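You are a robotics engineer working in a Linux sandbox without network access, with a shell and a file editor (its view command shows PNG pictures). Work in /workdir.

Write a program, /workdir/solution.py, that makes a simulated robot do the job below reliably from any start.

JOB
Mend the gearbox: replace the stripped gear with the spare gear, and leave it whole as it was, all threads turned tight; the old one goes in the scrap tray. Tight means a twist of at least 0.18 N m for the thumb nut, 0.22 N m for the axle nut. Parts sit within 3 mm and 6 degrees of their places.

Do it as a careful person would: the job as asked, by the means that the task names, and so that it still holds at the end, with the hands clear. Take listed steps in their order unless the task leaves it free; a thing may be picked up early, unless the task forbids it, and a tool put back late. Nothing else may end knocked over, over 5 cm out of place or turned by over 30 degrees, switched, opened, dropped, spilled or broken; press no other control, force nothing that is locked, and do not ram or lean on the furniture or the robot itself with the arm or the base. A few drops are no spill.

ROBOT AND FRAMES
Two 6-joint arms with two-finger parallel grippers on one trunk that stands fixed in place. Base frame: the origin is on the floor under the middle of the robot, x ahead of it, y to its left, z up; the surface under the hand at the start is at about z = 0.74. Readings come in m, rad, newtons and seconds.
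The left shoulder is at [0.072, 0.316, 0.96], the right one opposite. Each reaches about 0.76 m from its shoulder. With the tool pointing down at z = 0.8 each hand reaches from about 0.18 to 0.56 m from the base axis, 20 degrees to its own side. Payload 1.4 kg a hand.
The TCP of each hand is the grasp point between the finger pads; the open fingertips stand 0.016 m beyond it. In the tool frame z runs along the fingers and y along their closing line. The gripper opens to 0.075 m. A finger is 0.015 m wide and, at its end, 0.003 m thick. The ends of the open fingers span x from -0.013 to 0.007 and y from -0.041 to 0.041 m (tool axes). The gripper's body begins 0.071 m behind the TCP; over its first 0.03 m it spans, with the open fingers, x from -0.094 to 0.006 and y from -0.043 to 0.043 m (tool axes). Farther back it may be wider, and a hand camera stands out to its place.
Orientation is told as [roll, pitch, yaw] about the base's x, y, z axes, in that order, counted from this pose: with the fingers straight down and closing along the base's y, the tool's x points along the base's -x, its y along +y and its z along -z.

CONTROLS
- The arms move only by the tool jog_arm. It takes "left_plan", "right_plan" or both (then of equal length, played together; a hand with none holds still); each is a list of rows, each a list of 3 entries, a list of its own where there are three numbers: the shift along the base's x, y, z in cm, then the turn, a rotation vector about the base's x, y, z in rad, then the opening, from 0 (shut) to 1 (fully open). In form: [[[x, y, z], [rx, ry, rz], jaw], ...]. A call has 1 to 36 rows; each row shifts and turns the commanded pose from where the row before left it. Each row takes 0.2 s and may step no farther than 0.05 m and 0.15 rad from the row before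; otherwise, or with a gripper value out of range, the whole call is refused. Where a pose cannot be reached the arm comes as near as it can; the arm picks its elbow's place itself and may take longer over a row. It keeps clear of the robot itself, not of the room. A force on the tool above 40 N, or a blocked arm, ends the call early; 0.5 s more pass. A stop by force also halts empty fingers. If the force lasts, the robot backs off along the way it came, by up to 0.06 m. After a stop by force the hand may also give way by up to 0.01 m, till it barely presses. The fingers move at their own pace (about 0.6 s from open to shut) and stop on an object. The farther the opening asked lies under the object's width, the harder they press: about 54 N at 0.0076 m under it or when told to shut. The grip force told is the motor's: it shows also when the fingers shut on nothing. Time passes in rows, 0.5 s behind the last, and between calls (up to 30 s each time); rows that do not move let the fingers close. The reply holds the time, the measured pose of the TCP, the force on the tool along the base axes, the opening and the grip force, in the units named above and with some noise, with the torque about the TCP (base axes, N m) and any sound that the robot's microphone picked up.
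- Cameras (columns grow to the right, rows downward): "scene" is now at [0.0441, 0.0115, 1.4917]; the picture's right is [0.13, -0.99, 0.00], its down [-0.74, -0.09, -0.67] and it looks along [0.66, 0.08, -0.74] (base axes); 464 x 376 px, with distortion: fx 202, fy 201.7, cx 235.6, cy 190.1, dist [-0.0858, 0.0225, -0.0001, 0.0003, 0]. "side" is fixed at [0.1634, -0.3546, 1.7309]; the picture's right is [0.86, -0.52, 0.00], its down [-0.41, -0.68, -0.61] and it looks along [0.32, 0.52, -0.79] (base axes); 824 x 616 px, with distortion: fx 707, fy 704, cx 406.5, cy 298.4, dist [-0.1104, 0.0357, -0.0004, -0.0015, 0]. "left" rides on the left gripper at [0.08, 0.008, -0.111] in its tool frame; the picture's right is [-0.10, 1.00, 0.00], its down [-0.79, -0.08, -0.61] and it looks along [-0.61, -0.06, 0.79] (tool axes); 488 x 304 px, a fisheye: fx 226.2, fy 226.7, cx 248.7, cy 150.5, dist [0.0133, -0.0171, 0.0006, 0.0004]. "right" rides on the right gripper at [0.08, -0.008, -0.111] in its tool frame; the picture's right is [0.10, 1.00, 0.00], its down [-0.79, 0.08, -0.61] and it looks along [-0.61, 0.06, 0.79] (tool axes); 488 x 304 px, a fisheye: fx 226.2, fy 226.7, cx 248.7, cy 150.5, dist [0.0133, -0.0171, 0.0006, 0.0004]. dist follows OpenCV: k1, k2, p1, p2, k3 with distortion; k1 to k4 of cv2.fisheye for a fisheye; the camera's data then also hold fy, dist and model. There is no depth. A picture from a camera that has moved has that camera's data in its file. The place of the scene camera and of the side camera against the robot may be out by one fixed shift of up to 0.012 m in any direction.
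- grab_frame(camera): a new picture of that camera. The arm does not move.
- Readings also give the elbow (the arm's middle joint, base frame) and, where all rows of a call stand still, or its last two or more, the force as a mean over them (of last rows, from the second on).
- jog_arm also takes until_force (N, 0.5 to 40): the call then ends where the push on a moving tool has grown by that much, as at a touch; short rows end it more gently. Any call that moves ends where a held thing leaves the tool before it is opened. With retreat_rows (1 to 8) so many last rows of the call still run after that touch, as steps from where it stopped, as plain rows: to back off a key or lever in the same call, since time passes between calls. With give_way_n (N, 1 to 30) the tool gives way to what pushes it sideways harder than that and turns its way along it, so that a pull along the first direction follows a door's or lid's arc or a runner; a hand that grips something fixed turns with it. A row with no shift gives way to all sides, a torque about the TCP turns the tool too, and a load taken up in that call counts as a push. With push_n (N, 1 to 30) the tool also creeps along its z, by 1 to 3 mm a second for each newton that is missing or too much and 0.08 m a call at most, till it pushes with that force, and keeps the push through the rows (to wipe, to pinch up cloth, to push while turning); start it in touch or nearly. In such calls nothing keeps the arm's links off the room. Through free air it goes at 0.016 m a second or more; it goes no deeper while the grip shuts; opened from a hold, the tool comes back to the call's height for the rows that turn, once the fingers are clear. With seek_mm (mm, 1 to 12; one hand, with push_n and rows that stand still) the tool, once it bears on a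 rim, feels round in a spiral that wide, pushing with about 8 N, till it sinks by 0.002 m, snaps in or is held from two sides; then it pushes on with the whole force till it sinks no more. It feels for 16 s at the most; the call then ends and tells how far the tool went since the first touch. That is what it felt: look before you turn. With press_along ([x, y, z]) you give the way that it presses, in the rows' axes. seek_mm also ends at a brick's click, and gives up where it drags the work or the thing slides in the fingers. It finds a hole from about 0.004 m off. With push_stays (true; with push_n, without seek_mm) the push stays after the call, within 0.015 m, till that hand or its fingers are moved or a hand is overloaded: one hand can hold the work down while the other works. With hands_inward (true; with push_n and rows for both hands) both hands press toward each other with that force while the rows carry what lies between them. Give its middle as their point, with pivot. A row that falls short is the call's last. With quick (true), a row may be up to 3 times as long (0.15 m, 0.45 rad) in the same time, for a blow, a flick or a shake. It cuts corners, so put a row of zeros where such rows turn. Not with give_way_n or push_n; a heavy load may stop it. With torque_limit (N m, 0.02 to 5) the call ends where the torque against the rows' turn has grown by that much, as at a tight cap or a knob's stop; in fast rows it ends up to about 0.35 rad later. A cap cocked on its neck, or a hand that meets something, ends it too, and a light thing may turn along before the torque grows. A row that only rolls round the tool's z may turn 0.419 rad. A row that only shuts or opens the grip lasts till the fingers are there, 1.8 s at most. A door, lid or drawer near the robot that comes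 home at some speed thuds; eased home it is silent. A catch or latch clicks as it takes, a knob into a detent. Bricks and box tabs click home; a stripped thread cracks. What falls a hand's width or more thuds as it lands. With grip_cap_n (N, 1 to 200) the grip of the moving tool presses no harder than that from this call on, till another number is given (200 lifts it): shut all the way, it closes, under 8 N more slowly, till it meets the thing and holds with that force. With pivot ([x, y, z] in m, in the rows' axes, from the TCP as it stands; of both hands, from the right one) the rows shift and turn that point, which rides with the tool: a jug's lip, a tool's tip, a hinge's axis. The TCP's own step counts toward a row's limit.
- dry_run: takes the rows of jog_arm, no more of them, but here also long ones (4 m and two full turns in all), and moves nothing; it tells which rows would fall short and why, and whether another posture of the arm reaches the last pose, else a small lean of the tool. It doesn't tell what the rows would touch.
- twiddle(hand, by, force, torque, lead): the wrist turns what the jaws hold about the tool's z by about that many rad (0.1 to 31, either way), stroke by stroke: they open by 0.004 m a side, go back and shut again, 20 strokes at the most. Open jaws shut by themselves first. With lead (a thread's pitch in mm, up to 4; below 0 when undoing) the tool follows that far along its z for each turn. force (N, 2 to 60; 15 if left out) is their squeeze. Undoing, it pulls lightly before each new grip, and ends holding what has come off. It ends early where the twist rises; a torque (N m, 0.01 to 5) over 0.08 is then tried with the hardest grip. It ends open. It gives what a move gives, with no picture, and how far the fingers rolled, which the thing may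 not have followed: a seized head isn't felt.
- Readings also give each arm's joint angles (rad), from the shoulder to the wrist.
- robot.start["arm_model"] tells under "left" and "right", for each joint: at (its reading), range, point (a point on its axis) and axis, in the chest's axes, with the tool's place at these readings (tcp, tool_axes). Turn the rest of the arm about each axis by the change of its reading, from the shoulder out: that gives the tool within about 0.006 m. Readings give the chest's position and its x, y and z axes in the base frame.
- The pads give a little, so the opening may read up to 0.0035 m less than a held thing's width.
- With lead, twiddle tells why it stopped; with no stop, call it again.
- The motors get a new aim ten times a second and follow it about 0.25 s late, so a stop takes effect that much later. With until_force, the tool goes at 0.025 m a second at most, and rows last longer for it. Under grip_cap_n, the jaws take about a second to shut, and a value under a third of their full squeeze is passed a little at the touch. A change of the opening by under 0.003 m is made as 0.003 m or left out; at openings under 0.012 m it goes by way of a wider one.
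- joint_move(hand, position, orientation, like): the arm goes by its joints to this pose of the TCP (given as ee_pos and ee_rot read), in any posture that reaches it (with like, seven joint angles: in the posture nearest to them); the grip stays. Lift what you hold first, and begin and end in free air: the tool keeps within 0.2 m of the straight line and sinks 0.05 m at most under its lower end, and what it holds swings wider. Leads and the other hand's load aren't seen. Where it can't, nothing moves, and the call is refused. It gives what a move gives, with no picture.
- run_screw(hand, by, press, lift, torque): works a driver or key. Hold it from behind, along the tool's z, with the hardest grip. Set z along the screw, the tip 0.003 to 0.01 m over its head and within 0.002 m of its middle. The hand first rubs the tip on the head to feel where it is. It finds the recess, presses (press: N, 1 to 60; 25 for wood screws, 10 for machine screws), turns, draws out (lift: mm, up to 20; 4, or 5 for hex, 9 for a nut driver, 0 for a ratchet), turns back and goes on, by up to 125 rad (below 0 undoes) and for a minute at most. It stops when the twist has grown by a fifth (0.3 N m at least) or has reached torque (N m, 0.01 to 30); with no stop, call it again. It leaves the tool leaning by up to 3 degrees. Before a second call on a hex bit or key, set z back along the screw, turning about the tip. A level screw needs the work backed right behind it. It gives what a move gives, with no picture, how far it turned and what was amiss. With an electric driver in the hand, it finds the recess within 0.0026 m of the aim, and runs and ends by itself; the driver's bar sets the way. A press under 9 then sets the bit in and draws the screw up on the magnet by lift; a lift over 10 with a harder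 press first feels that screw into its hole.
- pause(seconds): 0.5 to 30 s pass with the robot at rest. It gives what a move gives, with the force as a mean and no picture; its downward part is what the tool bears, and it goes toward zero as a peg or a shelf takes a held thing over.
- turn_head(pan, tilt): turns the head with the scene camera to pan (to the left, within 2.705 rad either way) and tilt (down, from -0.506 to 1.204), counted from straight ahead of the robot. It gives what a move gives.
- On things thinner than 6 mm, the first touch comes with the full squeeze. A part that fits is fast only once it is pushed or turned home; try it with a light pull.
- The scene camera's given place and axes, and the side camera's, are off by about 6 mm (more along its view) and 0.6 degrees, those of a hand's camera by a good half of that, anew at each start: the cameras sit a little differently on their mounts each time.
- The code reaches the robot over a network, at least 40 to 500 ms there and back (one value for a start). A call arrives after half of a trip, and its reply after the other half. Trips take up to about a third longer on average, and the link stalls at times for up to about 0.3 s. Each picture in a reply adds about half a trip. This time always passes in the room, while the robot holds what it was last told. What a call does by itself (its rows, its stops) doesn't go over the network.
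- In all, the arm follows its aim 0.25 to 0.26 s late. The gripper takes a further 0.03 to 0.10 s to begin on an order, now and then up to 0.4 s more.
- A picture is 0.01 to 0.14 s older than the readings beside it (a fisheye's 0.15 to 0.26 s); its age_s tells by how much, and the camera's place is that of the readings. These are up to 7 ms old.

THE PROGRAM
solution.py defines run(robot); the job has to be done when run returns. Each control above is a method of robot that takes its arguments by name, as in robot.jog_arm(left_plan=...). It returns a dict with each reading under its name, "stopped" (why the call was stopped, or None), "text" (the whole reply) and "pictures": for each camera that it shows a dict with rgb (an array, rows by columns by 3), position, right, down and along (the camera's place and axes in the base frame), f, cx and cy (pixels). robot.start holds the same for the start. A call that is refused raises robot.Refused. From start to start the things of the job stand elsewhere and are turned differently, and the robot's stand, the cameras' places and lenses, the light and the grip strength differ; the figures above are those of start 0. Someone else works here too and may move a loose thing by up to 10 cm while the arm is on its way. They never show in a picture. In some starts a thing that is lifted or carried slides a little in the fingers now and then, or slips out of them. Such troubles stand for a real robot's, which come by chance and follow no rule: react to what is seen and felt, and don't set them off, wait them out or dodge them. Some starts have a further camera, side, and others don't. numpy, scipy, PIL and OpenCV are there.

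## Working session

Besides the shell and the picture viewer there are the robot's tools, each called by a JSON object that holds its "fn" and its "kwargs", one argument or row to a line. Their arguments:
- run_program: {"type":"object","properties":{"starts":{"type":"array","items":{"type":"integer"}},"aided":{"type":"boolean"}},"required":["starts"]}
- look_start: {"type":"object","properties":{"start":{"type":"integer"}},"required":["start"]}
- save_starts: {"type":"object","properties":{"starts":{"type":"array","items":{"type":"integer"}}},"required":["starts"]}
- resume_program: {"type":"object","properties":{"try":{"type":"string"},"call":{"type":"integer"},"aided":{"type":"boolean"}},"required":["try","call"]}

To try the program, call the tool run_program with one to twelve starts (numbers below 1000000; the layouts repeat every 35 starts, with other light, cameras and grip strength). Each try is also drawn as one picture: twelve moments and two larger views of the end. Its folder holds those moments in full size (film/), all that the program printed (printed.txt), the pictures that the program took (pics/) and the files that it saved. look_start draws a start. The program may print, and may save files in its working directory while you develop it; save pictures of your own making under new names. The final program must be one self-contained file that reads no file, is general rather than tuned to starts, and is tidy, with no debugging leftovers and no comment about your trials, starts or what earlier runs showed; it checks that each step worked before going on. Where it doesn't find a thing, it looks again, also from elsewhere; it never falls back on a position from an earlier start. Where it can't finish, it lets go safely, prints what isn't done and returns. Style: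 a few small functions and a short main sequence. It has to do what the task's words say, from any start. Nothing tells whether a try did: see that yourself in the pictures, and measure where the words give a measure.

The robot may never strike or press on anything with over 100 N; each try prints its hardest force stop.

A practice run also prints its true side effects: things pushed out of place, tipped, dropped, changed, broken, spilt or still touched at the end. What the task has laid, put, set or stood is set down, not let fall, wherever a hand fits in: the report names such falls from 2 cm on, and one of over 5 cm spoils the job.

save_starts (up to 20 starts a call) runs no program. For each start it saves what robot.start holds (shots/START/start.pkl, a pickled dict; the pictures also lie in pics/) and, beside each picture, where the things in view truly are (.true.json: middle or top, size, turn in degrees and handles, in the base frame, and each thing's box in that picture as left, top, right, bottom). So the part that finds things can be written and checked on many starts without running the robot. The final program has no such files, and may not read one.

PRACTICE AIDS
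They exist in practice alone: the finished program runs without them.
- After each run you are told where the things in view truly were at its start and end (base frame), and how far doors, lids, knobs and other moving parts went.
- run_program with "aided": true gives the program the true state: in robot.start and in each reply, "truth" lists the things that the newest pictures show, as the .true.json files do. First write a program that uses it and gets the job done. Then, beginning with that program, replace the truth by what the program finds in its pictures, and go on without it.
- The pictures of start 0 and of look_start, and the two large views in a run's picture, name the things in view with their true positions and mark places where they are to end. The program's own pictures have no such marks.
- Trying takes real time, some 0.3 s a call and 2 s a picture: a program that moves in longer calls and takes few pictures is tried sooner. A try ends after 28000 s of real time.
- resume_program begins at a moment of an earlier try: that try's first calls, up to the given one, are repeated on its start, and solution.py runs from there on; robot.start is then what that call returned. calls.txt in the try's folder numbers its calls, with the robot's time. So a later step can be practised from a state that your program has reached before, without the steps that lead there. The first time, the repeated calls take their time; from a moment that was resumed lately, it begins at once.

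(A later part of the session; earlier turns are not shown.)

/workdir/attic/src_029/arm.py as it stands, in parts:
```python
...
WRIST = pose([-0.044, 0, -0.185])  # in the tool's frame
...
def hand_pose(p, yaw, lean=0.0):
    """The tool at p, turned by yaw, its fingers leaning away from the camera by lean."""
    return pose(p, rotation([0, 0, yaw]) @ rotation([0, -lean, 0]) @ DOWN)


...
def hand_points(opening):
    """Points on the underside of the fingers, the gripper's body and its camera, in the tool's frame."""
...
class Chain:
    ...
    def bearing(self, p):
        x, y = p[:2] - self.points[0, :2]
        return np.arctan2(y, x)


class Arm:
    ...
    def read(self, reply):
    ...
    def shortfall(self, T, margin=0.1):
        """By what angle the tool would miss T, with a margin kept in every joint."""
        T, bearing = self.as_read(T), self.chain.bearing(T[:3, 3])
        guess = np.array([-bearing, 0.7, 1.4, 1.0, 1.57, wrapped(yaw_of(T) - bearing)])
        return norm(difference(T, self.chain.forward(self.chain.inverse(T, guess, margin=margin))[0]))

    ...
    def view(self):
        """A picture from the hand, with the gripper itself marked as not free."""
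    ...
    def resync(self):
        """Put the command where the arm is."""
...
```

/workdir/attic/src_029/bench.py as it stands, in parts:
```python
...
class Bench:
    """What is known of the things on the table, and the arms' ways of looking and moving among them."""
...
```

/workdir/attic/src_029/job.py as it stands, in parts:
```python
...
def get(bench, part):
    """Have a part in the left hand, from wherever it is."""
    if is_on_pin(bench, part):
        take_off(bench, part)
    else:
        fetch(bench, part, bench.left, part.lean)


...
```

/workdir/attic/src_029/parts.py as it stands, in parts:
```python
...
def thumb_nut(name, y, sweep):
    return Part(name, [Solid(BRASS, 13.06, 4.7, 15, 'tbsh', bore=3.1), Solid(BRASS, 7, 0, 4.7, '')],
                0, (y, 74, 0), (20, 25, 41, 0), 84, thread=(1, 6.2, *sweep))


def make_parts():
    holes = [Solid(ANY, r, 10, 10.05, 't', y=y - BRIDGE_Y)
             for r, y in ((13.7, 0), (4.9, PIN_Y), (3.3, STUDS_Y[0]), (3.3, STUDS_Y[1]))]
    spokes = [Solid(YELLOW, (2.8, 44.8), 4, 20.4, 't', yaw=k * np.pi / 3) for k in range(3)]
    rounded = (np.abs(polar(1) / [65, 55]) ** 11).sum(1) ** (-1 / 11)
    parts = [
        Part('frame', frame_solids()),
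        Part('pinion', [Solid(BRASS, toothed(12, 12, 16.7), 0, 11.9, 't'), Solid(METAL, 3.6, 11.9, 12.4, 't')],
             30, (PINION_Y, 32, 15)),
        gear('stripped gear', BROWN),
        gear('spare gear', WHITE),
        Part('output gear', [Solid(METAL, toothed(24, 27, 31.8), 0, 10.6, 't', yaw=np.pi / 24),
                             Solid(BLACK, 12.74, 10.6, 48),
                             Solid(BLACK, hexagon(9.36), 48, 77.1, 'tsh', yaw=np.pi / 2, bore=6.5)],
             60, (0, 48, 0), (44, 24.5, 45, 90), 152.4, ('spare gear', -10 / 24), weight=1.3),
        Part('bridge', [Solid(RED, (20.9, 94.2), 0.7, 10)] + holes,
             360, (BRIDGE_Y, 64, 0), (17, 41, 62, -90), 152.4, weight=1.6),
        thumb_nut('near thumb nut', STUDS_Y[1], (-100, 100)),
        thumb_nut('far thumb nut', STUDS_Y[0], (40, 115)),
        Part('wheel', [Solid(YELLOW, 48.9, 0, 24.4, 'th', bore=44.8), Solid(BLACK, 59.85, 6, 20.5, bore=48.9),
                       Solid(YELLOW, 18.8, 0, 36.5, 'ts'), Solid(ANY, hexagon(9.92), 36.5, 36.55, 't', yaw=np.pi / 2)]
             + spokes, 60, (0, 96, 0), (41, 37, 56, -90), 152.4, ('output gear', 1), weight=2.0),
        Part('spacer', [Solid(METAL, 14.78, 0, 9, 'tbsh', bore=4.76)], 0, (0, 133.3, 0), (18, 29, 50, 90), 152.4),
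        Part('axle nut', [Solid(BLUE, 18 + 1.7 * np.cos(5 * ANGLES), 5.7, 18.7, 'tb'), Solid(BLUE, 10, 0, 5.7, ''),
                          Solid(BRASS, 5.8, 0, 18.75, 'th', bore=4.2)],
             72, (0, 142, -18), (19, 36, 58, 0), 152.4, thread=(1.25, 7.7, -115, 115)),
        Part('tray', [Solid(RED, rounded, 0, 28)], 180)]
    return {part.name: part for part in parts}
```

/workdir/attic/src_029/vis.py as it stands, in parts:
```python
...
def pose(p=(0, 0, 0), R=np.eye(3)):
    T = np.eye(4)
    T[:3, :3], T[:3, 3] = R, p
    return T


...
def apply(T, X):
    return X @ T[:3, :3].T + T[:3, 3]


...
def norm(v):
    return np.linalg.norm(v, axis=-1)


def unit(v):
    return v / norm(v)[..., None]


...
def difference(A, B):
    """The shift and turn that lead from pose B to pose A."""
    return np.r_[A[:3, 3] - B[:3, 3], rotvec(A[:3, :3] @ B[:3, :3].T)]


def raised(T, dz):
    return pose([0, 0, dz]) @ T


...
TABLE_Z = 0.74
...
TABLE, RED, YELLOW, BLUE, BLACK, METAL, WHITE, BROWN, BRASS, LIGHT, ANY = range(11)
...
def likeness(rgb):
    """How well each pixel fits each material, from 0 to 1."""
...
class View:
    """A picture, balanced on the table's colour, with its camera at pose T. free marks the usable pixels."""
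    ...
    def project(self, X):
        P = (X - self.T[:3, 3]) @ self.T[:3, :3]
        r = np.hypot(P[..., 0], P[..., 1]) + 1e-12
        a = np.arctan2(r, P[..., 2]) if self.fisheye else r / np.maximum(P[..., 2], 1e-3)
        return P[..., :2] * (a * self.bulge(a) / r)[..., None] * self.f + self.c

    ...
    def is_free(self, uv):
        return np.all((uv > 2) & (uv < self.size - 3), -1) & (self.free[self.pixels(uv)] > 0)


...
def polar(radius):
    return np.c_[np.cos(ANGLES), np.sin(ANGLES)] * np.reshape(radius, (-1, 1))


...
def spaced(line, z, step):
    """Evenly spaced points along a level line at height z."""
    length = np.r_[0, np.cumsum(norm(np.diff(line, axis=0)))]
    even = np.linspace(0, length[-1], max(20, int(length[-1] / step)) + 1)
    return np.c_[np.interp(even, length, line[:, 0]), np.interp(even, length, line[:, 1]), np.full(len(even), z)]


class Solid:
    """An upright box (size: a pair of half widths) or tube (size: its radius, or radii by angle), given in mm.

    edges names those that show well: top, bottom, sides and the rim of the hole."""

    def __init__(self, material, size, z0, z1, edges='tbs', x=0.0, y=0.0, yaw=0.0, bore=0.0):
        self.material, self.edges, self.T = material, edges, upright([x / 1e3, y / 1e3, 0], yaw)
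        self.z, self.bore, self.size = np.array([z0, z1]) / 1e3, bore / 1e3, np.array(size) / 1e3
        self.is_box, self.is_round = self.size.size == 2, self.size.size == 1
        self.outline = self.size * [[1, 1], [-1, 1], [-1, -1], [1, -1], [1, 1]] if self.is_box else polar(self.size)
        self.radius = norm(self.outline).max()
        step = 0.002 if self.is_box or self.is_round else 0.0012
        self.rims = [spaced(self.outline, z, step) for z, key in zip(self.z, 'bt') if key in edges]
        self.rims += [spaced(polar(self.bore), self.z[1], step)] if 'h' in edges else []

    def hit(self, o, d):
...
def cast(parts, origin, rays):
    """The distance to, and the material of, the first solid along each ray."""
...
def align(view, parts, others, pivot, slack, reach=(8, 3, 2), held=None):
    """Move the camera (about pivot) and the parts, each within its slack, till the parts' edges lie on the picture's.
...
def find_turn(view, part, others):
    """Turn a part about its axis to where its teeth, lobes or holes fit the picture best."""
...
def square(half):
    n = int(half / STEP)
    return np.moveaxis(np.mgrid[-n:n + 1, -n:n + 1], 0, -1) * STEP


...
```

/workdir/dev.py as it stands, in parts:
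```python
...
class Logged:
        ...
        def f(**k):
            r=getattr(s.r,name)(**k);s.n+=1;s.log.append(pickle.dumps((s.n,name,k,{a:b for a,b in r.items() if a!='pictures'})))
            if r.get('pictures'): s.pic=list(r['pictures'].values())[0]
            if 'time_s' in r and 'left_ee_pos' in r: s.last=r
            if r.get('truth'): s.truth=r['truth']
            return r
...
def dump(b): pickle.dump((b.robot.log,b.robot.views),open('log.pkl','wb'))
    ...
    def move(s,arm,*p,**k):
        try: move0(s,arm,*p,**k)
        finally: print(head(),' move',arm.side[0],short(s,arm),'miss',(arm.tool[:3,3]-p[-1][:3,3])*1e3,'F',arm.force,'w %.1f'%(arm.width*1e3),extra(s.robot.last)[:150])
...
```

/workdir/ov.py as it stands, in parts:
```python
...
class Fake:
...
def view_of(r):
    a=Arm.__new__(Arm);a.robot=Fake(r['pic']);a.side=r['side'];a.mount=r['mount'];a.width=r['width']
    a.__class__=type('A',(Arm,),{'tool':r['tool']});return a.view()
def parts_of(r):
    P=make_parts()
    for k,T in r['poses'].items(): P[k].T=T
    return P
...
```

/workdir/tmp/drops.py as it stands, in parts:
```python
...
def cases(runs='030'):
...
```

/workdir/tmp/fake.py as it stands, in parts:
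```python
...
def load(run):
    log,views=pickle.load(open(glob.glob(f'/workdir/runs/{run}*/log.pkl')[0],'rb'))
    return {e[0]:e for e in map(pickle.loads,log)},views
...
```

View /workdir/tmp/a.png

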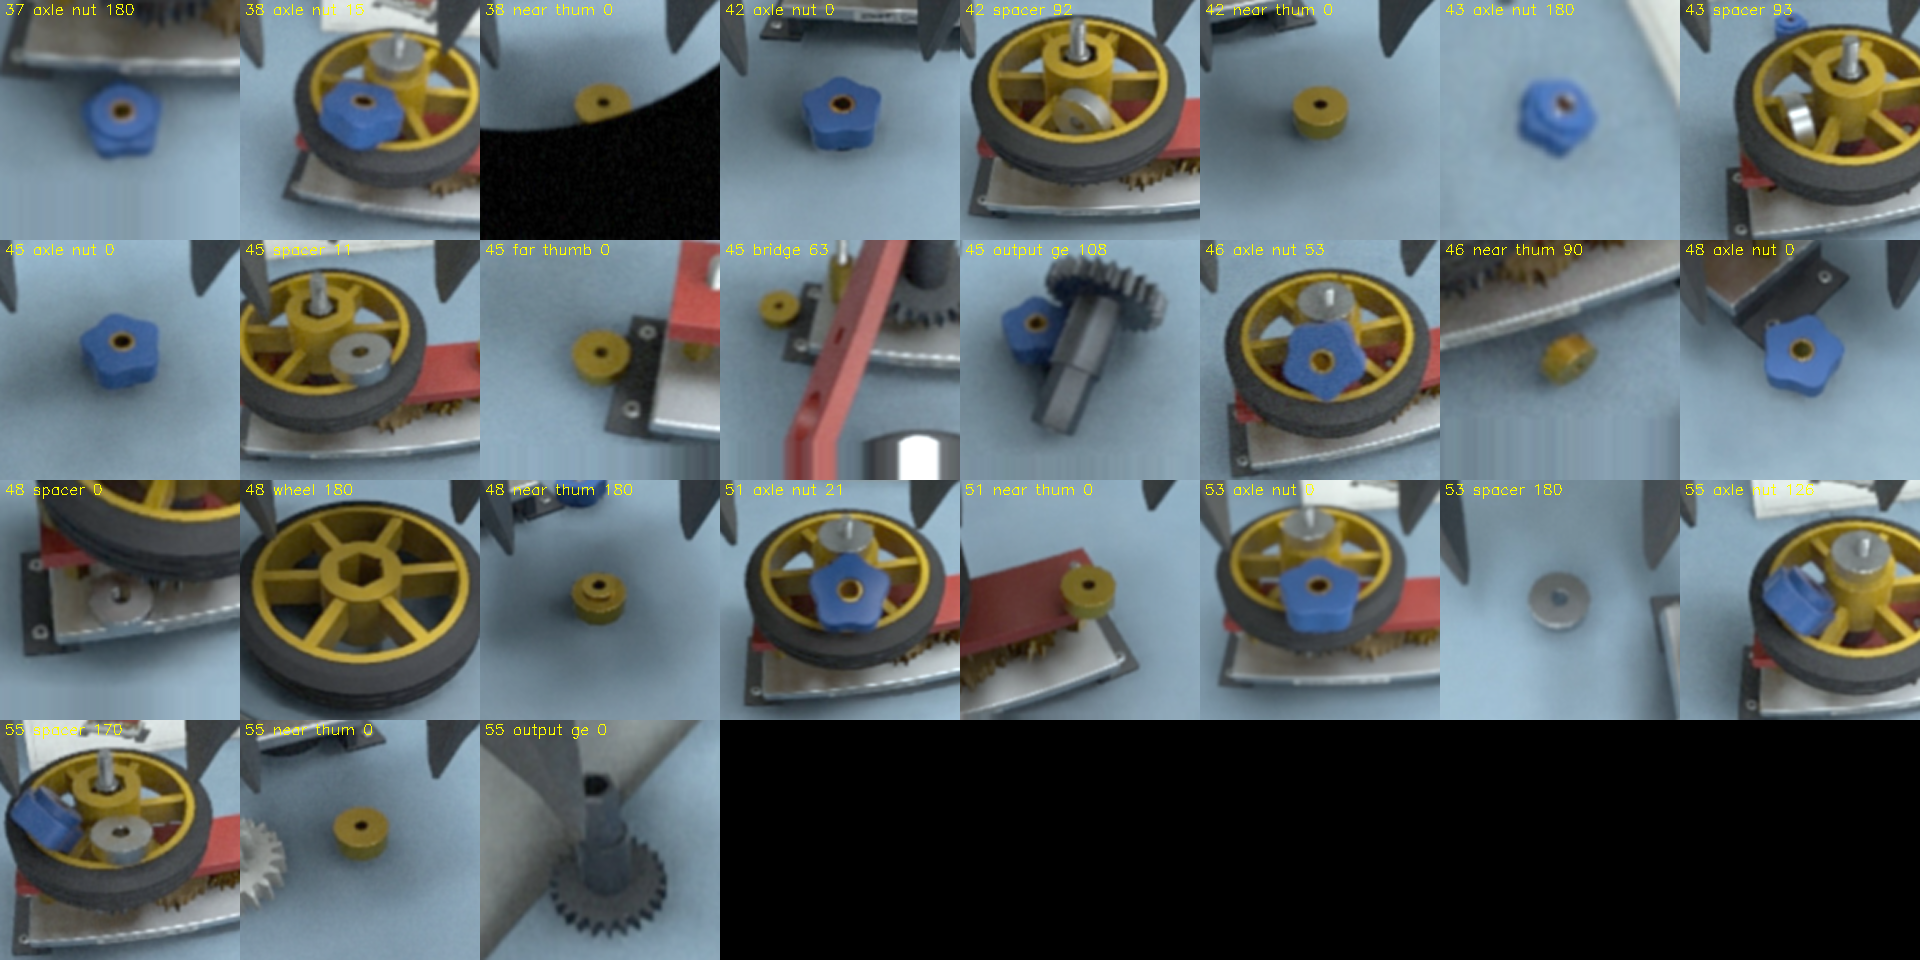

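```bash
cd /workdir
python3 - <<'E'
import re
p='/workdir/src/vis.py';s=open(p).read()
s=s.replace('''    edges names those that show well: top, bottom, sides and the rim of the hole."""''','''    edges names those that show well: top, bottom, sides, and the rim of the hole above and underneath."""''')
s=s.replace('''        self.rims += [spaced(polar(self.bore), self.z[1], step)] if 'h' in edges else []
''','''        self.rims += [spaced(polar(self.bore), z, step) for z, key in zip(self.z, 'uh') if key in edges]
''')
s+='''

def stray_places(view, part, others):
    """Places on the table or on other things where the picture has a part's colour, and nothing known accounts for it."""
    eye, uv = view.T[:3, 3], np.argwhere(np.ones(view.free.shape))[:, ::-1].astype(float)
    rays = view.rays(uv)
    depth, expected = cast(others, eye, rays)
    depth = np.minimum(depth, (eye[2] - TABLE_Z) / np.maximum(-rays[:, 2], 0.1))
    like = view.likeness.reshape(len(uv), -1)
    odd = like[:, part.solids[0].material] * (1 - like[range(len(uv)), expected]) * (1 - like[:, TABLE])
    blobs, count = ndimage.label(ndimage.binary_opening((odd.reshape(view.free.shape) * view.free) > 0.4, np.ones((3, 3))))
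    places = []
    for pixels in ndimage.value_indices(blobs.ravel(), ignore_value=0).values():
        distance = np.percentile(depth[pixels], 20)
        share = len(pixels[0]) * (distance / view.f[0] / part.radius) ** 2 / np.pi
        if 0.15 < share < 2:
            ray = unit(rays[pixels].mean(0))
            places.append((abs(np.log(share / 0.8)), eye + ray * (distance + part.height / 2 / ray[2])))
    return [p for _, p in sorted(places, key=lambda place: place[0])]
'''
open(p,'w').write(s)
p='/workdir/src/parts.py';s=open(p).read()
s=s.replace("""Solid(BRASS, 13.06, 4.7, 15, 'tbsh', bore=3.1), Solid(BRASS, 7, 0, 4.7, '')""","""Solid(BRASS, 13.2, 4.7, 15, 'tbsh', bore=3.1), Solid(BRASS, 7, 0, 4.7, 'bu', bore=3.1)""")
s=s.replace("""Solid(METAL, 14.78, 0, 9, 'tbsh', bore=4.76)""","""Solid(METAL, 14.95, 0, 9, 'tbshu', bore=4.76)""")
s=s.replace("""Solid(BLUE, 10, 0, 5.7, ''),
                          Solid(BRASS, 5.8, 0, 18.75, 'th', bore=4.2)]""","""Solid(BLUE, 14, 0, 5.7, 'b'),
                          Solid(BRASS, 5.8, -0.05, 18.75, 'tbhu', bore=4.2)]""")
open(p,'w').write(s)
E
python3 -c "import scipy,cv2,numpy;print(scipy.__version__,cv2.__version__,numpy.__version__)"
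cd tmp && cat > tstray.py <<'E'
from drops import *
import ov,time
for run,log,r,t,vs,sc in cases():
    out=[]
    views=[(ov.view_of(v),v) for v in vs]+[(View(ov.Fake(s[1]).pic),vs[0]) for s in sc]
    for V,v in views:
        P=ov.parts_of(v);p=P[r['name']];others=[q for q in P.values() if q.T is not None and q is not p]
        t0=time.time();pl=stray_places(V,p,others);dt=time.time()-t0
        pl=[x for x in pl if .17<x[0]<.8 and -.4<x[1]<r['axle'][1]+.3]
        d=[norm(x-np.array(t['centre']))*1e3 for x in pl] if t else []
        out.append('%d'%len(pl)+(':#%d=%.0f'%(np.argmin(d),min(d)) if d and min(d)<40 else ''))
    print(run[-2:],r['name'].ljust(15),str(t and (((np.array(t['centre'])-r['axle'])*1e3).round().astype(int).tolist(),t['tilt'])).ljust(26),*out,'%.2fs'%dt)
E
python3 tstray.py
```

```text
1.16.1 4.12.0 2.3.5
36 axle nut        None                       0 1 0 1 1 0 1 1 0.09s
36 spacer          None                       2 2 1 5 2 1 2 6 0.07s
37 axle nut        ([-58, 14, 9], 180)        1:#0=4 1:#0=13 1:#0=6 1:#0=9 1:#0=6 1:#0=6 1:#0=7 1:#0=10 0.06s
37 spacer          None                       1 0 1 6 3 3 0 6 0.07s
37 near thumb nut  None                       5 5 4 1 3 4 6 8 0.06s
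37 far thumb nut   None                       6 3 3 1 6 8 0.06s
37 bridge          None                       1 1 1 0 1 1 1 1 0.07s
38 axle nut        ([-39, 13, 129], 15)       1:#0=2 0 1:#0=2 0 1:#0=3 1:#0=1 1:#0=3 1:#0=9 0.05s
38 spacer          None                       3 2 4 5 4 2 3 6 0.06s
38 near thumb nut  ([-205, -112, 7], 0)       4 6:#1=4 3 1:#0=8 2 1:#0=8 3:#0=4 3:#0=15 0.07s
40 axle nut        None                       1 0 1 1 0 0 0 1 0.07s
40 spacer          None                       2 0 3 5 1 2 1 4 0.06s
40 near thumb nut  None                       2 1 2 1 4 3 4 9 0.09s
40 far thumb nut   None                       3 2 2 2 4 3 0 11 0.09s
40 bridge          None                       0 1 0 0 0 0 0 0 0.08s
42 axle nut        ([-107, 15, 9], 0)         1:#0=15 1:#0=7 0 1:#0=7 1:#0=4 1:#0=7 1:#0=4 1:#0=13 0.08s
42 spacer          ([-32, -2, 117], 92)       4:#1=5 1:#0=11 4:#3=6 2:#1=28 3:#2=9 3:#2=9 2:#1=9 7:#6=12 0.07s
42 near thumb nut  ([-121, -114, 7], 0)       0 3:#1=3 1:#0=3 1:#0=5 2:#1=12 1:#0=5 2:#0=4 4:#0=10 0.06s
43 axle nut        ([205, 6, 9], 180)         1:#0=13 1:#0=9 1:#0=11 0 0 1:#0=27 0.06s
43 spacer          ([-17, 27, 118], 93)       3:#2=11 1 3:#1=12 4 2:#1=8 3:#1=7 3:#2=9 5:#2=23 0.09s
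43 far thumb nut   None                       1 2 2 1 3 1 3 9 0.08s
43 output gear     None                       3 4 3 4 4 2 3 5 0.06s
43 stripped gear   None                       1 3 1 2 1 0 2 7 0.08s
45 axle nut        ([-110, -219, 9], 0)       1:#0=6 0 1:#0=5 1:#0=7 0 1:#0=6 1:#0=5 2:#0=8 0.08s
45 spacer          ([-30, -21, 123], 11)      1:#0=3 1:#0=2 2:#0=8 2:#1=32 1:#0=2 1:#0=5 1:#0=3 6:#0=7 0.08s
45 near thumb nut  None                       4 4 2 1 3 2 2 6 0.06s
45 far thumb nut   ([0, 90, 7], 0)            4:#0=5 3 2:#1=5 1:#0=8 3:#1=5 1:#0=5 1:#0=6 8:#2=12 0.08s
45 bridge          ([-59, 39, 56], 63)        0 0 0 0 0 0 0 0 0.07s
45 output gear     ([-108, -213, 22], 108)    1 1 2 2 1 2 1:#0=38 4 0.06s
45 stripped gear   ([-298, -237, 14], 0)      1 4 1 0 2 4 0.08s
46 axle nut        ([-30, 10, 132], 53)       1:#0=2 0 1:#0=3 0 1:#0=4 1:#0=2 1:#0=7 1:#0=27 0.08s
46 near thumb nut  ([-56, -39, 14], 90)       1:#0=7 1:#0=5 1:#0=5 1:#0=5 2:#0=6 2:#0=6 1:#0=5 7:#2=25 0.08s
48 axle nut        ([-28, -162, 9], 0)        1:#0=6 0 1:#0=5 1:#0=13 1:#0=7 1:#0=6 1:#0=5 1:#0=17 0.08s
48 spacer          ([-24, 29, 34], 0)         2 1 2 3 2 4 1 6 0.09s
48 wheel           ([-240, 160, 18], 180)     0 1:#0=13 0 1:#0=27 1:#0=12 1:#0=13 1:#0=9 1:#0=23 0.06s
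48 near thumb nut  ([-123, -116, 7], 180)     3 2:#0=4 3:#0=2 5:#0=5 4 3:#0=6 1:#0=6 6:#0=14 0.07s
48 far thumb nut   None                       3 1 2 5 5 2 3 8 0.09s
48 output gear     None                       2 2 2 3 1 2 1 5 0.07s
48 stripped gear   None                       2 4 2 3 3 0 3 5 0.06s
51 axle nut        ([-36, 8, 131], 21)        1:#0=4 1:#0=4 1:#0=4 0 1:#0=4 1:#0=4 1:#0=3 1:#0=9 0.06s
51 near thumb nut  ([-20, -107, 81], 0)       1:#0=6 2:#1=4 6:#0=6 1:#0=9 1:#0=6 2:#0=5 1:#0=5 2:#0=6 0.06s
53 axle nut        ([-47, -7, 129], 0)        1:#0=2 1:#0=6 1:#0=6 1:#0=21 1:#0=6 1:#0=5 1:#0=2 1:#0=25 0.06s
53 spacer          ([-80, 80, 4], 180)        4:#0=3 0 1 2:#0=4 2:#0=4 3:#0=4 1:#0=4 7:#5=25 0.06s
53 wheel           None                       1 1 1 1 1 0 1 1 0.06s
53 near thumb nut  None                       2 3 2 1 3 4 4 2 0.06s
53 far thumb nut   None                       2 4 2 2 3 2 4 3 0.06s
53 bridge          None                       0 1 1 1 1 0 0 1 0.06s
53 output gear     None                       7 5 5 4 4 3 2 4 0.06s
53 stripped gear   None                       3 3 4 0 1 3 3 4 0.09s
55 axle nut        ([-18, 32, 128], 126)      1:#0=5 0 1:#0=4 0 1:#0=8 1:#0=8 1:#0=4 1:#0=11 0.09s
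55 spacer          ([-33, -3, 123], 170)      3:#1=4 3:#1=8 3:#1=6 4:#3=27 2:#0=6 2:#0=3 2:#0=11 3:#0=10 0.06s
55 near thumb nut  ([-113, -93, 7], 0)        4:#2=8 5:#1=4 4:#2=3 1:#0=5 4:#2=4 2:#0=5 2:#0=4 7:#0=7 0.07s
55 far thumb nut   None                       3 5 6 0 4 1 6 5 0.06s
55 output gear     ([-83, 261, 39], 0)        2 2 2 2 0 0 1 3 0.06s
55 stripped gear   None                       0 4 0 1 2 0 3 4 0.07s
```

```bash
cd /workdir/tmp && cat > lie.py <<'E'
from drops import *
import ov,time
def lies(part,p,eye):
    for tilt,count in ((0,1),(180,1),(35,6),(65,8),(90,12),(115,8),(145,6)):
        tilt=np.radians(tilt)
        rise=part.height/2*(abs(np.cos(tilt))-1)+part.solids[0].radius*np.sin(tilt)*(not part.is_long)
        middle=p+(p-eye)*rise/(p-eye)[2]
        for way,turn in product(np.arange(count)*2*np.pi/count,np.arange(0,np.pi,np.pi/8) if part.is_long else [0]):
            yield pose(middle,Rot.from_euler('ZYZ',[way,tilt,turn]).as_matrix())@pose([0,0,-part.height/2])
SL=np.array([.006,.006,.004,.2,.2,.3])
def cover(view,part,others):
    eye=view.T[:3,3];c=view.project(apply(part.T,np.array([0,0,part.height/2])));r=1.3*view.f[0]*np.hypot(part.radius,part.height/2)/norm(part.T[:3,3]-eye)
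    uv=c+square(.06).reshape(-1,2)/.06*r;uv=uv[view.is_free(uv)];rays=view.rays(uv)
    d0,m0=cast(others,eye,rays);d1,m1=cast([part],eye,rays);i=d1<d0;L=view.likeness[view.pixels(uv[i])];k=range(i.sum())
    return L[k,m1[i]],L[k,m0[i]],(r/20)**2
def fit_all(view,part,others,p):
    out=[];part.slack=SL;px=view.f[0]*part.radius/norm(p-view.T[:3,3]);reach=(int(max(4,px*.35)),4,2)
    for part.T in lies(part,p,view.T[:3,3]):
        align(view,[part],others,view.T[:3,3],np.zeros(6),reach)
        out.append((part.found,part.shown,part.T))
    out.sort(key=lambda e:-e[0]*e[1]**.5);res=[]
    for _,_,part.T in out[:8]:
        if not part.is_long: find_turn(view,part,others)
        align(view,[part],others,view.T[:3,3],np.zeros(6),(4,2,2));a,b,w=cover(view,part,others)
        res.append((part.found,part.shown,part.T,(a-b).sum()*w,a.mean() if len(a) else 0))
    return res
if __name__=='__main__':
    R=[]
    for run,log,r,t,vs,sc in cases():
        if not t: continue
        for k,v in enumerate(vs):
            V=ov.view_of(v);P=ov.parts_of(v);p=P[r['name']];others=[q for q in P.values() if q.T is not None and q is not p]
            F=P['frame'].T;ax=[x for kk in log for x in (log[kk][3].get('truth') or []) if x['name']=='output gear'][0]['centre']
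            c=apply(F,np.array(t['centre'])-[*ax[:2],.74])
            for x in stray_places(V,p,others):
                if not(.17<x[0]<.8 and -.4<x[1]<r['axle'][1]+.3): continue
                true=norm(x-c)<.04
                if not true and k not in(0,3): continue
                t0=time.time();R.append(dict(run=run,name=p.name,k=k,n=v['n'],true=true,c=c,tilt=t['tilt'],x=x,dist=norm(x-V.T[:3,3]),res=fit_all(V,p,others,x),h=p.height,dt=time.time()-t0))
    pickle.dump(R,open('lie.pkl','wb'))
E
time python3 lie.py; cat > lie2.py <<'E'
from fake import *
R=pickle.load(open('lie.pkl','rb'));last=None
for e in R:
    if not e['true']: continue
    b=max(e['res'],key=lambda r:r[0]*r[1]**.5);T=b[2];c=apply(T,np.array([0,0,e['h']/2]))
    if last!=(e['run'],e['name']): last=e['run'],e['name'];print('\n'+e['run'][-2:],e['name'][:9],e['tilt'],end=': ')
    print('[%d d%.0f f%.2f t%.0f e%.0f]'%(e['k'],e['dist']*1e3,b[0],np.degrees(np.arccos(np.clip(T[2,2],-1,1))),norm(c-e['c'])*1e3),end=' ')
print('\nfalse',[(e['name'][:3],round(float(max(e['res'],key=lambda r:r[0]*r[1]**.5)[0]),2)) for e in R if not e['true']],np.mean([e['dt'] for e in R]))
E
python3 lie2.py
```

```text
37 axle nut 180: [0 d297 f0.51 t176 e3] [1 d358 f0.72 t150 e18] [2 d354 f0.50 t151 e16] [3 d294 f0.55 t178 e5] [4 d342 f0.60 t177 e4] [5 d244 f0.54 t179 e1] [6 d278 f0.70 t12 e5] 
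38 axle nut 15: [0 d192 f0.60 t15 e2] [2 d263 f0.47 t157 e9] [4 d262 f0.40 t152 e10] [5 d168 f0.43 t166 e7] [6 d186 f0.60 t15 e1] 
38 near thum 0: [1 d376 f0.67 t142 e11] [3 d233 f0.68 t1 e5] [5 d164 f0.39 t172 e7] [6 d173 f0.86 t3 e2] 
42 axle nut 0: [0 d292 f0.65 t84 e13] [1 d377 f0.69 t151 e17] [3 d265 f0.73 t3 e6] [4 d325 f0.66 t156 e16] [5 d170 f0.68 t2 e1] [6 d257 f0.77 t23 e9] 
42 spacer 92: [0 d213 f0.71 t89 e6] [1 d279 f0.62 t71 e9] [2 d283 f0.60 t89 e11] [3 d238 f0.71 t23 e42] [4 d277 f0.59 t127 e15] [5 d183 f0.42 t29 e11] [6 d201 f0.43 t73 e8] 
42 near thum 0: [1 d343 f0.81 t11 e12] [2 d321 f0.65 t19 e7] [3 d273 f0.86 t5 e8] [4 d339 f0.16 t149 e10] [5 d171 f0.79 t1 e2] [6 d182 f0.86 t2 e2] 
43 axle nut 180: [0 d441 f0.67 t149 e22] [1 d408 f0.69 t145 e17] [2 d516 f0.66 t123 e30] 
43 spacer 93: [0 d234 f0.68 t97 e7] [2 d313 f0.68 t80 e9] [4 d302 f0.58 t87 e7] [5 d197 f0.50 t91 e5] [6 d199 f0.60 t71 e7] 
45 axle nut 0: [0 d340 f0.65 t151 e16] [2 d341 f0.75 t30 e14] [3 d323 f0.75 t1 e3] [5 d169 f0.68 t1 e2] [6 d178 f0.68 t1 e4] 
45 spacer 11: [0 d202 f0.63 t8 e1] [1 d248 f0.72 t174 e3] [2 d275 f0.74 t10 e1] [3 d236 f0.77 t155 e48] [4 d271 f0.76 t10 e2] [5 d172 f0.74 t169 e1] [6 d179 f0.62 t166 e1] 
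45 far thumb 0: [0 d336 f0.80 t0 e3] [2 d409 f0.69 t7 e17] [3 d355 f0.65 t112 e21] [4 d388 f0.74 t176 e5] [5 d209 f0.75 t1 e0] [6 d186 f0.70 t110 e6] 
45 output ge 108: [6 d180 f0.44 t101 e32] 
46 axle nut 53: [0 d200 f0.54 t139 e5] [2 d269 f0.64 t50 e5] [4 d261 f0.54 t132 e13] [5 d183 f0.59 t135 e9] [6 d203 f0.62 t53 e1] 
46 near thum 90: [0 d301 f0.61 t90 e2] [1 d343 f0.64 t85 e1] [2 d345 f0.72 t38 e4] [3 d302 f0.63 t91 e5] [4 d347 f0.73 t40 e4] [5 d253 f0.58 t91 e2] [6 d266 f0.61 t90 e4] 
48 axle nut 0: [0 d333 f0.67 t3 e4] [2 d358 f0.63 t154 e17] [3 d345 f0.78 t1 e11] [4 d388 f0.57 t133 e20] [5 d218 f0.65 t1 e0] [6 d184 f0.74 t1 e1] 
48 wheel 180: [1 d504 f0.62 t2 e16] [3 d273 f0.69 t0 e13] [4 d338 f0.75 t1 e16] [5 d177 f0.57 t1 e16] [6 d184 f0.69 t1 e16] 
48 near thum 180: [1 d338 f0.76 t180 e2] [2 d322 f0.71 t178 e0] [3 d274 f0.80 t175 e9] [5 d169 f0.72 t178 e2] [6 d182 f0.84 t178 e5] 
51 axle nut 21: [0 d191 f0.59 t24 e1] [1 d272 f0.66 t20 e2] [2 d260 f0.48 t158 e7] [4 d264 f0.49 t20 e1] [5 d176 f0.58 t19 e1] [6 d189 f0.61 t21 e1] 
51 near thum 0: [0 d256 f0.71 t3 e2] [1 d247 f0.69 t161 e3] [2 d291 f0.70 t5 e1] [3 d288 f0.77 t1 e10] [4 d321 f0.73 t5 e4] [5 d182 f0.72 t1 e2] [6 d183 f0.73 t1 e1] 
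53 axle nut 0: [0 d185 f0.59 t1 e4] [1 d248 f0.64 t3 e4] [2 d251 f0.71 t1 e5] [3 d220 f0.43 t6 e17] [4 d246 f0.60 t1 e9] [5 d161 f0.58 t1 e3] [6 d176 f0.58 t3 e1] 
53 spacer 180: [0 d309 f0.66 t27 e12] [3 d302 f0.81 t174 e8] [4 d345 f0.77 t175 e6] [5 d227 f0.73 t178 e4] [6 d168 f0.78 t174 e3] 
55 axle nut 126: [0 d227 f0.41 t167 e3] [2 d300 f0.53 t123 e10] [4 d294 f0.32 t89 e9] [5 d198 f0.40 t118 e5] [6 d205 f0.53 t30 e2] 
55 spacer 170: [0 d209 f0.65 t8 e1] [1 d271 f0.44 t86 e14] [2 d282 f0.66 t16 e4] [3 d244 f0.83 t154 e44] [4 d282 f0.61 t171 e1] [5 d179 f0.68 t11 e0] [6 d206 f0.65 t170 e1] 
55 near thum 0: [0 d304 f0.72 t20 e8] [1 d342 f0.79 t2 e1] [2 d326 f0.54 t161 e6] [3 d276 f0.86 t1 e1] [4 d340 f0.80 t5 e3] [5 d173 f0.82 t1 e2] [6 d188 f0.87 t2 e1] 
false [('nea', 0.17), ('nea', 0.15), ('nea', 0.19), ('nea', 0.42), ('spa', 0.61), ('spa', 0.55), ('spa', 0.09), ('spa', 0.55), ('spa', 0.53), ('spa', 0.46), ('spa', 0.35), ('spa', 0.52), ('spa', 0.78), ('spa', 0.52), ('spa', 0.5), ('far', 0.19), ('far', 0.17), ('far', 0.21), ('out', 0.34), ('out', 0.27), ('out', 0.26), ('str', 0.34), ('spa', 0.57), ('spa', 0.59), ('spa', 0.56), ('spa', 0.7), ('spa', 0.67), ('nea', 0.51), ('nea', 0.45), ('nea', 0.37), ('nea', 0.45), ('nea', 0.47), ('nea', 0.61), ('nea', 0.67), ('spa', 0.68), ('spa', 0.48), ('spa', 0.55), ('spa', 0.65), ('spa', 0.7), ('spa', 0.57), ('spa', 0.49), ('spa', 0.57), ('spa', 0.47), ('nea', 0.17), ('nea', 0.26), ('nea', 0.14), ('out', 0.39), ('out', 0.33), ('out', 0.15), ('out', 0.3)] 1.445143892713215
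real	4m47.824s
user	5m6.765s
sys	0m0.100s
```

```bash
cd /workdir/tmp && cat > lie3.py <<'E'
from lie import *
R=pickle.load(open('lie.pkl','rb'));OUT=[]
S2=np.array([.003,.003,.003,.08,.08,.1])
for run,log,r,t,vs,sc in cases():
    if not t: continue
    es=[e for e in R if e['run']==run and e['name']==r['name']];Vs=[ov.view_of(v) for v in vs]
    P=ov.parts_of(vs[0]);p=P[r['name']];others=[q for q in P.values() if q.T is not None and q is not p]
    for e in es:
        if e['true'] and e['k']<5: continue
        ks=[0,11-e['k'],e['k']] if e['true'] else [k for k in(1,2,4) if k<len(Vs)]+[e['k']]
        res=[]
        for h in e['res']:
            p.T=h[2];p.slack=S2;sc=[]
            for k in ks:
                if k>=len(Vs): continue
                align(Vs[k],[p],others,Vs[k].T[:3,3],np.zeros(6),(4,2));a,b,w=cover(Vs[k],p,others);sc.append((p.found,p.shown,a.mean() if len(a) else 0,b.mean() if len(a) else 0))
            res.append((p.T,np.array(sc)))
        OUT.append((e,res))
pickle.dump(OUT,open('lie3.pkl','wb'))
E
time python3 lie3.py; cat > lie4.py <<'E'
from fake import *
OUT=pickle.load(open('lie3.pkl','rb'))
def score(sc): return (sc[:,0]*sc[:,1]**.5).sum()
for e,res in OUT:
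    if not e['true']: continue
    res.sort(key=lambda r:-score(r[1]));T,sc=res[0];c=apply(T,np.array([0,0,e['h']/2]))
    alt=[r for r in res if r[0][:3,2]@T[:3,2]<.85 and (e['name']!='spacer' or r[0][:3,2]@T[:3,2]>-.85)]
    print(e['run'][-2:],e['name'][:9],e['k'],'tilt',e['tilt'],'%.0f e%.0f'%(np.degrees(np.arccos(np.clip(T[2,2],-1,1))),norm(c-e['c'])*1e3),'f',(sc[:,0]*100).astype(int),'col',((sc[:,2]-sc[:,3])*100).astype(int),'alt %.2f'%(score(alt[0][1])/score(sc)) if alt else '',end=' | ' if e['k']==5 else '\n')
print()
for e,res in OUT:
    if e['true']: continue
    res.sort(key=lambda r:-score(r[1]));T,sc=res[0]
    if sc[-1,0]>.35: print(e['run'][-2:],e['name'][:9],e['k'],(e['x']*1e3).astype(int),'f',(sc[:,0]*100).astype(int),'n',sc[:,1].astype(int),'col',((sc[:,2]-sc[:,3])*100).astype(int))
E
python3 lie4.py
```

```text
37 axle nut 5 tilt 180 180 e1 f [52 63 53] col [59 57 82] alt 0.93 | 37 axle nut 6 tilt 180 178 e2 f [55 52 61] col [57 82 60] alt 0.87
38 axle nut 5 tilt 15 165 e7 f [48 50 42] col [78 73 74] alt 0.44 | 38 axle nut 6 tilt 15 15 e1 f [60 55 59] col [84 83 76] alt 0.86
38 near thum 5 tilt 0 1 e3 f [ 0 84 40] col [ 0 90 81] alt 0.87 | 38 near thum 6 tilt 0 2 e2 f [ 0 39 85] col [ 0 81 91] alt 0.89
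42 axle nut 5 tilt 0 2 e1 f [75 76 67] col [80 82 88] alt 0.85 | 42 axle nut 6 tilt 0 1 e2 f [79 67 76] col [76 87 79] alt 0.86
42 spacer 5 tilt 92 154 e11 f [36 39 31] col [25 -5  4] alt 0.90 | 42 spacer 6 tilt 92 52 e18 f [22 42 40] col [ 7 31 -7] alt 0.88
42 near thum 5 tilt 0 1 e2 f [ 0 86 78] col [41 93 95] alt 0.95 | 42 near thum 6 tilt 0 2 e1 f [ 0 78 85] col [53 95 93] alt 0.95
43 spacer 5 tilt 93 89 e2 f [69 59 51] col [67 32 68] alt 0.59 | 43 spacer 6 tilt 93 72 e6 f [72 42 58] col [60 41 60] alt 0.70
45 axle nut 5 tilt 0 1 e2 f [75 69 68] col [74 88 88] alt 0.84 | 45 axle nut 6 tilt 0 1 e4 f [74 68 69] col [73 88 88] alt 0.85
45 spacer 5 tilt 11 10 e1 f [63 60 74] col [90 64 89] alt 0.58 | 45 spacer 6 tilt 11 13 e1 f [63 74 61] col [90 89 63] alt 0.61
45 far thumb 5 tilt 0 0 e1 f [79 79 75] col [89 96 94] alt 0.92 | 45 far thumb 6 tilt 0 175 e4 f [64 60 66] col [91 94 95] alt 0.95
45 output ge 6 tilt 108 101 e33 f [16 15 36] col [-7 34 37] alt 0.72
46 axle nut 5 tilt 53 49 e1 f [65 62 61] col [76 80 71] alt 0.92 | 46 axle nut 6 tilt 53 53 e1 f [63 62 62] col [76 69 80] alt 0.87
46 near thum 5 tilt 90 91 e3 f [60 59 58] col [78 78 89] alt 0.92 | 46 near thum 6 tilt 90 90 e5 f [60 57 60] col [79 89 80] alt 0.91
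48 axle nut 5 tilt 0 0 e0 f [66 74 65] col [74 86 86] alt 0.93 | 48 axle nut 6 tilt 0 1 e0 f [66 65 75] col [74 86 86] alt 0.93
48 wheel 5 tilt 180 1 e16 f [ 0 69 57] col [ 0 87 91] alt 0.42 | 48 wheel 6 tilt 180 1 e16 f [ 0 57 69] col [ 0 91 87] alt 0.71
48 near thum 5 tilt 180 179 e2 f [ 0 83 70] col [ 0 92 94] alt 0.95 | 48 near thum 6 tilt 180 1 e4 f [ 0 75 82] col [ 0 94 91] alt 0.94
51 axle nut 5 tilt 21 20 e1 f [59 59 56] col [72 71 73] alt 0.90 | 51 axle nut 6 tilt 21 20 e1 f [58 56 60] col [73 73 71] alt 0.90
51 near thum 5 tilt 0 1 e1 f [71 74 74] col [87 84 90] alt 0.91 | 51 near thum 6 tilt 0 1 e1 f [70 72 74] col [86 90 84] alt 0.91
53 axle nut 5 tilt 0 1 e2 f [57 57 57] col [83 73 81] alt 0.85 | 53 axle nut 6 tilt 0 3 e1 f [60 56 57] col [81 80 73] alt 0.84
53 spacer 5 tilt 180 177 e3 f [72 77 72] col [82 72 79] alt 0.91 | 53 spacer 6 tilt 180 174 e2 f [74 71 77] col [82 79 72] alt 0.93
55 axle nut 5 tilt 126 119 e3 f [42 57 42] col [75 76 84] alt 0.77 | 55 axle nut 6 tilt 126 123 e1 f [42 42 58] col [74 83 77] alt 0.73
55 spacer 5 tilt 170 9 e1 f [63 64 67] col [80 54 76] alt 0.50 | 55 spacer 6 tilt 170 170 e1 f [63 65 66] col [83 74 54] alt 0.70
55 near thum 5 tilt 0 1 e1 f [74 86 81] col [78 91 95] alt 0.93 | 55 near thum 6 tilt 0 2 e0 f [69 81 86] col [77 95 91] alt 0.93

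38 near thum 0 [752 230 757] f [ 1  0 38 42] n [28  0 20 20] col [12  0 92 93]
42 spacer 0 [587  99 779] f [ 0 31 39 60] n [ 0 25 23 27] col [ 0 86 90 93]
42 spacer 0 [489 114 750] f [ 0 42 54 54] n [ 0 36 34 38] col [ 0 46 44 46]
42 spacer 3 [481 115 755] f [ 0 36 52 50] n [ 0 40 42 42] col [ 0 17 34 47]
43 spacer 0 [639 122 747] f [43 71 55 51] n [27 12 21 27] col [83 95 95 92]
43 spacer 0 [ 559 -101  779] f [ 0 44  0 40] n [ 0 22  0 23] col [ 0 97  0 97]
43 spacer 3 [ 548 -100  769] f [ 0 25  0 36] n [ 0 21  0 21] col [ 0 99  0 93]
43 spacer 3 [483 169 745] f [29 63 61 44] n [16 28 27 24] col [ 6  0 14 42]
43 spacer 3 [448 248 863] f [16 30 30 77] n [45 36 35 35] col [ 0  2  7 45]
43 spacer 3 [479 144 746] f [37 67 62 48] n [14 27 27 25] col [ 9  0 15 44]
45 spacer 3 [433 267 745] f [44 72 62 43] n [13 28 28 26] col [ 7  0  1 37]
48 spacer 0 [610  56 752] f [ 0 60 59 50] n [ 0 26 35 36] col [ 0 70 54 59]
48 spacer 0 [ 447 -220  746] f [ 0 56  0 58] n [ 0 21  0 20] col [ 0 64  0 58]
48 spacer 3 [ 453 -167  759] f [ 0 61  0 55] n [ 0 26  0 22] col [ 0  0  0 87]
48 spacer 3 [746 114 748] f [14  0 22 71] n [30  0 20 14] col [ 0  0 19 99]
48 spacer 3 [448 240 863] f [11 35 28 65] n [46 38 35 45] col [ 0  1  3 25]
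48 near thum 0 [ 472 -126  750] f [ 0 38  0 56] n [ 0  6  0 23] col [ 0 12  0 10]
48 near thum 0 [ 447 -226  749] f [ 0 37  0 45] n [ 0 21  0 19] col [ 0 27  0 25]
48 near thum 3 [304 430 773] f [48  0 32 43] n [28  0 38 48] col [18  0 28 42]
48 near thum 3 [ 444 -220  749] f [ 0 34  0 36] n [ 0 22  0 23] col [ 0 18  0 37]
48 near thum 3 [298 416 748] f [22  0 42 56] n [14  0 25 35] col [14  0 67 22]
48 near thum 3 [286 386 748] f [19  0 23 47] n [14  0 25  8] col [17  0 46 41]
53 spacer 0 [789 -30 753] f [ 0 49 27 52] n [ 0  9 11 20] col [ 0 98 99 95]
53 spacer 0 [595 111 751] f [ 0 44 45 45] n [ 0 26 26 26] col [ 0 67 69 73]
53 spacer 0 [ 627 -133  764] f [ 0  0  0 56] n [ 0  0  0 20] col [ 0 41  0 84]
53 spacer 3 [482 267 745] f [24 65 62 44] n [19 29 28 26] col [ 6  0  0 34]
55 spacer 0 [763 -21 752] f [ 0 49 35 52] n [ 0  8 27 19] col [ 0 96 97 97]
55 spacer 0 [ 601 -106  762] f [ 0 61  0 57] n [ 0 16  0 23] col [ 0 81  0 95]
55 spacer 3 [481 214 746] f [25 65 61 41] n [15 28 27 25] col [ 6  0  2 55]
55 spacer 3 [480 315 746] f [ 0 66 70 54] n [ 0 23 22 14] col [0 7 5 4]
55 spacer 3 [395 249 750] f [44 43 43 46] n [32 17 38 44] col [30 24 62 60]
real	0m47.270s
user	0m47.156s
sys	0m0.292s
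```

```bash
cd /workdir && cat > solution.py <<'E'
import sys;sys.path.insert(0,'/workdir')
from dev import *
from job import *
def run(robot):
    b=Bench(robot);arm=b.left;arm.resync();b.move(arm,hand_pose([.33,.3,.95],0));arm.resync();res=[];shown=set()
    for y,x,yaw,lean in product((.05,.3),(.19,.21,.23,.26,.29),(-1.5,0,1.5),(-.6,0,.4,.8)):
        tool=hand_pose([x,y,.76],arm.chain.bearing(np.array([x,y]))+yaw,lean);rows=[];last=arm.aim
        for T in(raised(tool,.06),tool):
            d=difference(T,last);last=T;rows.append([(d[:3]*100).tolist(),d[3:].tolist(),.6])
        try: r=robot.dry_run(left_plan=rows)
        except robot.Refused as e: r={'text':'REFUSED '+str(e)}
        X=apply(tool,hand_points(.045));res.append((y,x,yaw,lean,arm.shortfall(tool),X[X[:,2]<.815,0].min(),X[:,0].min(),(tool@WRIST)[0,3],r['text']))
        key=''.join(c for c in r['text'] if c.isalpha())
        if key not in shown and len(shown)<6: shown.add(key);print(list(r),repr(r['text'][:420]))
    pickle.dump(res,open('dry.pkl','wb'))
E
```

```text
(no output)
```

{"fn": "run_program", "kwargs": {
  "starts": [0]
}}

```text
start 0: the program ran to its end; ended at 33 s after 123 calls; force stops 0; side effects: none; picture: runs/031_start0/film.png
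truly, at the start (base frame, m): spare gear middle [0.614, 0.213, 0.754], turned -5.0 degrees; output gear middle [0.507, 0.35, 0.827], turned -90.0 degrees; drive wheel middle [0.507, 0.35, 0.854], turned -90.0 degrees; bearing bridge middle [0.507, 0.317, 0.809], turned -90.0 degrees; spacer middle [0.507, 0.35, 0.877], turned -90.0 degrees; thumb nut middle [0.507, 0.398, 0.821], turned -90.0 degrees; thumb nut middle [0.507, 0.237, 0.821], turned -90.0 degrees; axle nut middle [0.507, 0.35, 0.891], turned -90.0 degrees; stripped gear middle [0.507, 0.307, 0.786], turned -90.0 degrees; scrap tray top [0.54, -0.203, 0.744], turned -88.0 degrees; scrap tray middle [0.54, -0.203, 0.754], turned -88.0 degrees
truly, at the end (base frame, m): spare gear middle [0.614, 0.213, 0.754], turned -5.0 degrees; output gear middle [0.507, 0.35, 0.827], turned -90.0 degrees; drive wheel middle [0.507, 0.35, 0.854], turned -90.0 degrees; bearing bridge middle [0.507, 0.317, 0.809], turned -90.0 degrees; spacer middle [0.507, 0.35, 0.877], turned -90.0 degrees; thumb nut middle [0.507, 0.398, 0.821], turned -90.0 degrees; thumb nut middle [0.507, 0.237, 0.821], turned -90.0 degrees; axle nut middle [0.507, 0.35, 0.891], turned -90.0 degrees; stripped gear middle [0.507, 0.307, 0.786], turned -90.0 degrees; scrap tray top [0.54, -0.203, 0.744], turned -88.0 degrees; scrap tray middle [0.54, -0.203, 0.754], turned -88.0 degrees
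['stopped', 'text', 'left hand would fall short', 'pictures'] "left hand would fall short: row 1, 2 (row 1: the arm would meet the robot's body; short by 0.107 m and 0.89 rad; no clear posture reaches the last pose from here)"
['stopped', 'text', 'left hand would fall short', 'pictures'] "left hand would fall short: row 1, 2 (row 1: the arm would meet the robot's body; short by 0.048 m and 0.401 rad; no clear posture reaches the last pose from here; it does with the tool turned by [0.105, 0.489, -0.14] rad about the base axes)"
['stopped', 'text', 'left hand would fall short', 'pictures'] "left hand would fall short: row 1, 2 (row 1: the arm would meet the robot's body; short by 0.006 m and 0.017 rad; another posture of the arm reaches the last pose)"
['stopped', 'text', 'every row is in reach', 'pictures'] 'every row is in reach'
['stopped', 'text', 'left hand would fall short', 'pictures'] 'left hand would fall short: row 1 (row 1: joint 4 at its end (1 is at the shoulder); short by 0.009 m and 0.035 rad; another posture of the arm reaches the last pose)'
['stopped', 'text', 'left hand would fall short', 'pictures'] 'left hand would fall short: row 1, 2 (row 1: joint 4 at its end (1 is at the shoulder); short by 0.032 m and 0.105 rad; no clear posture reaches the last pose from here; it does with the tool turned by [-0.035, -0.244, -0.105] rad about the base axes)'
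```

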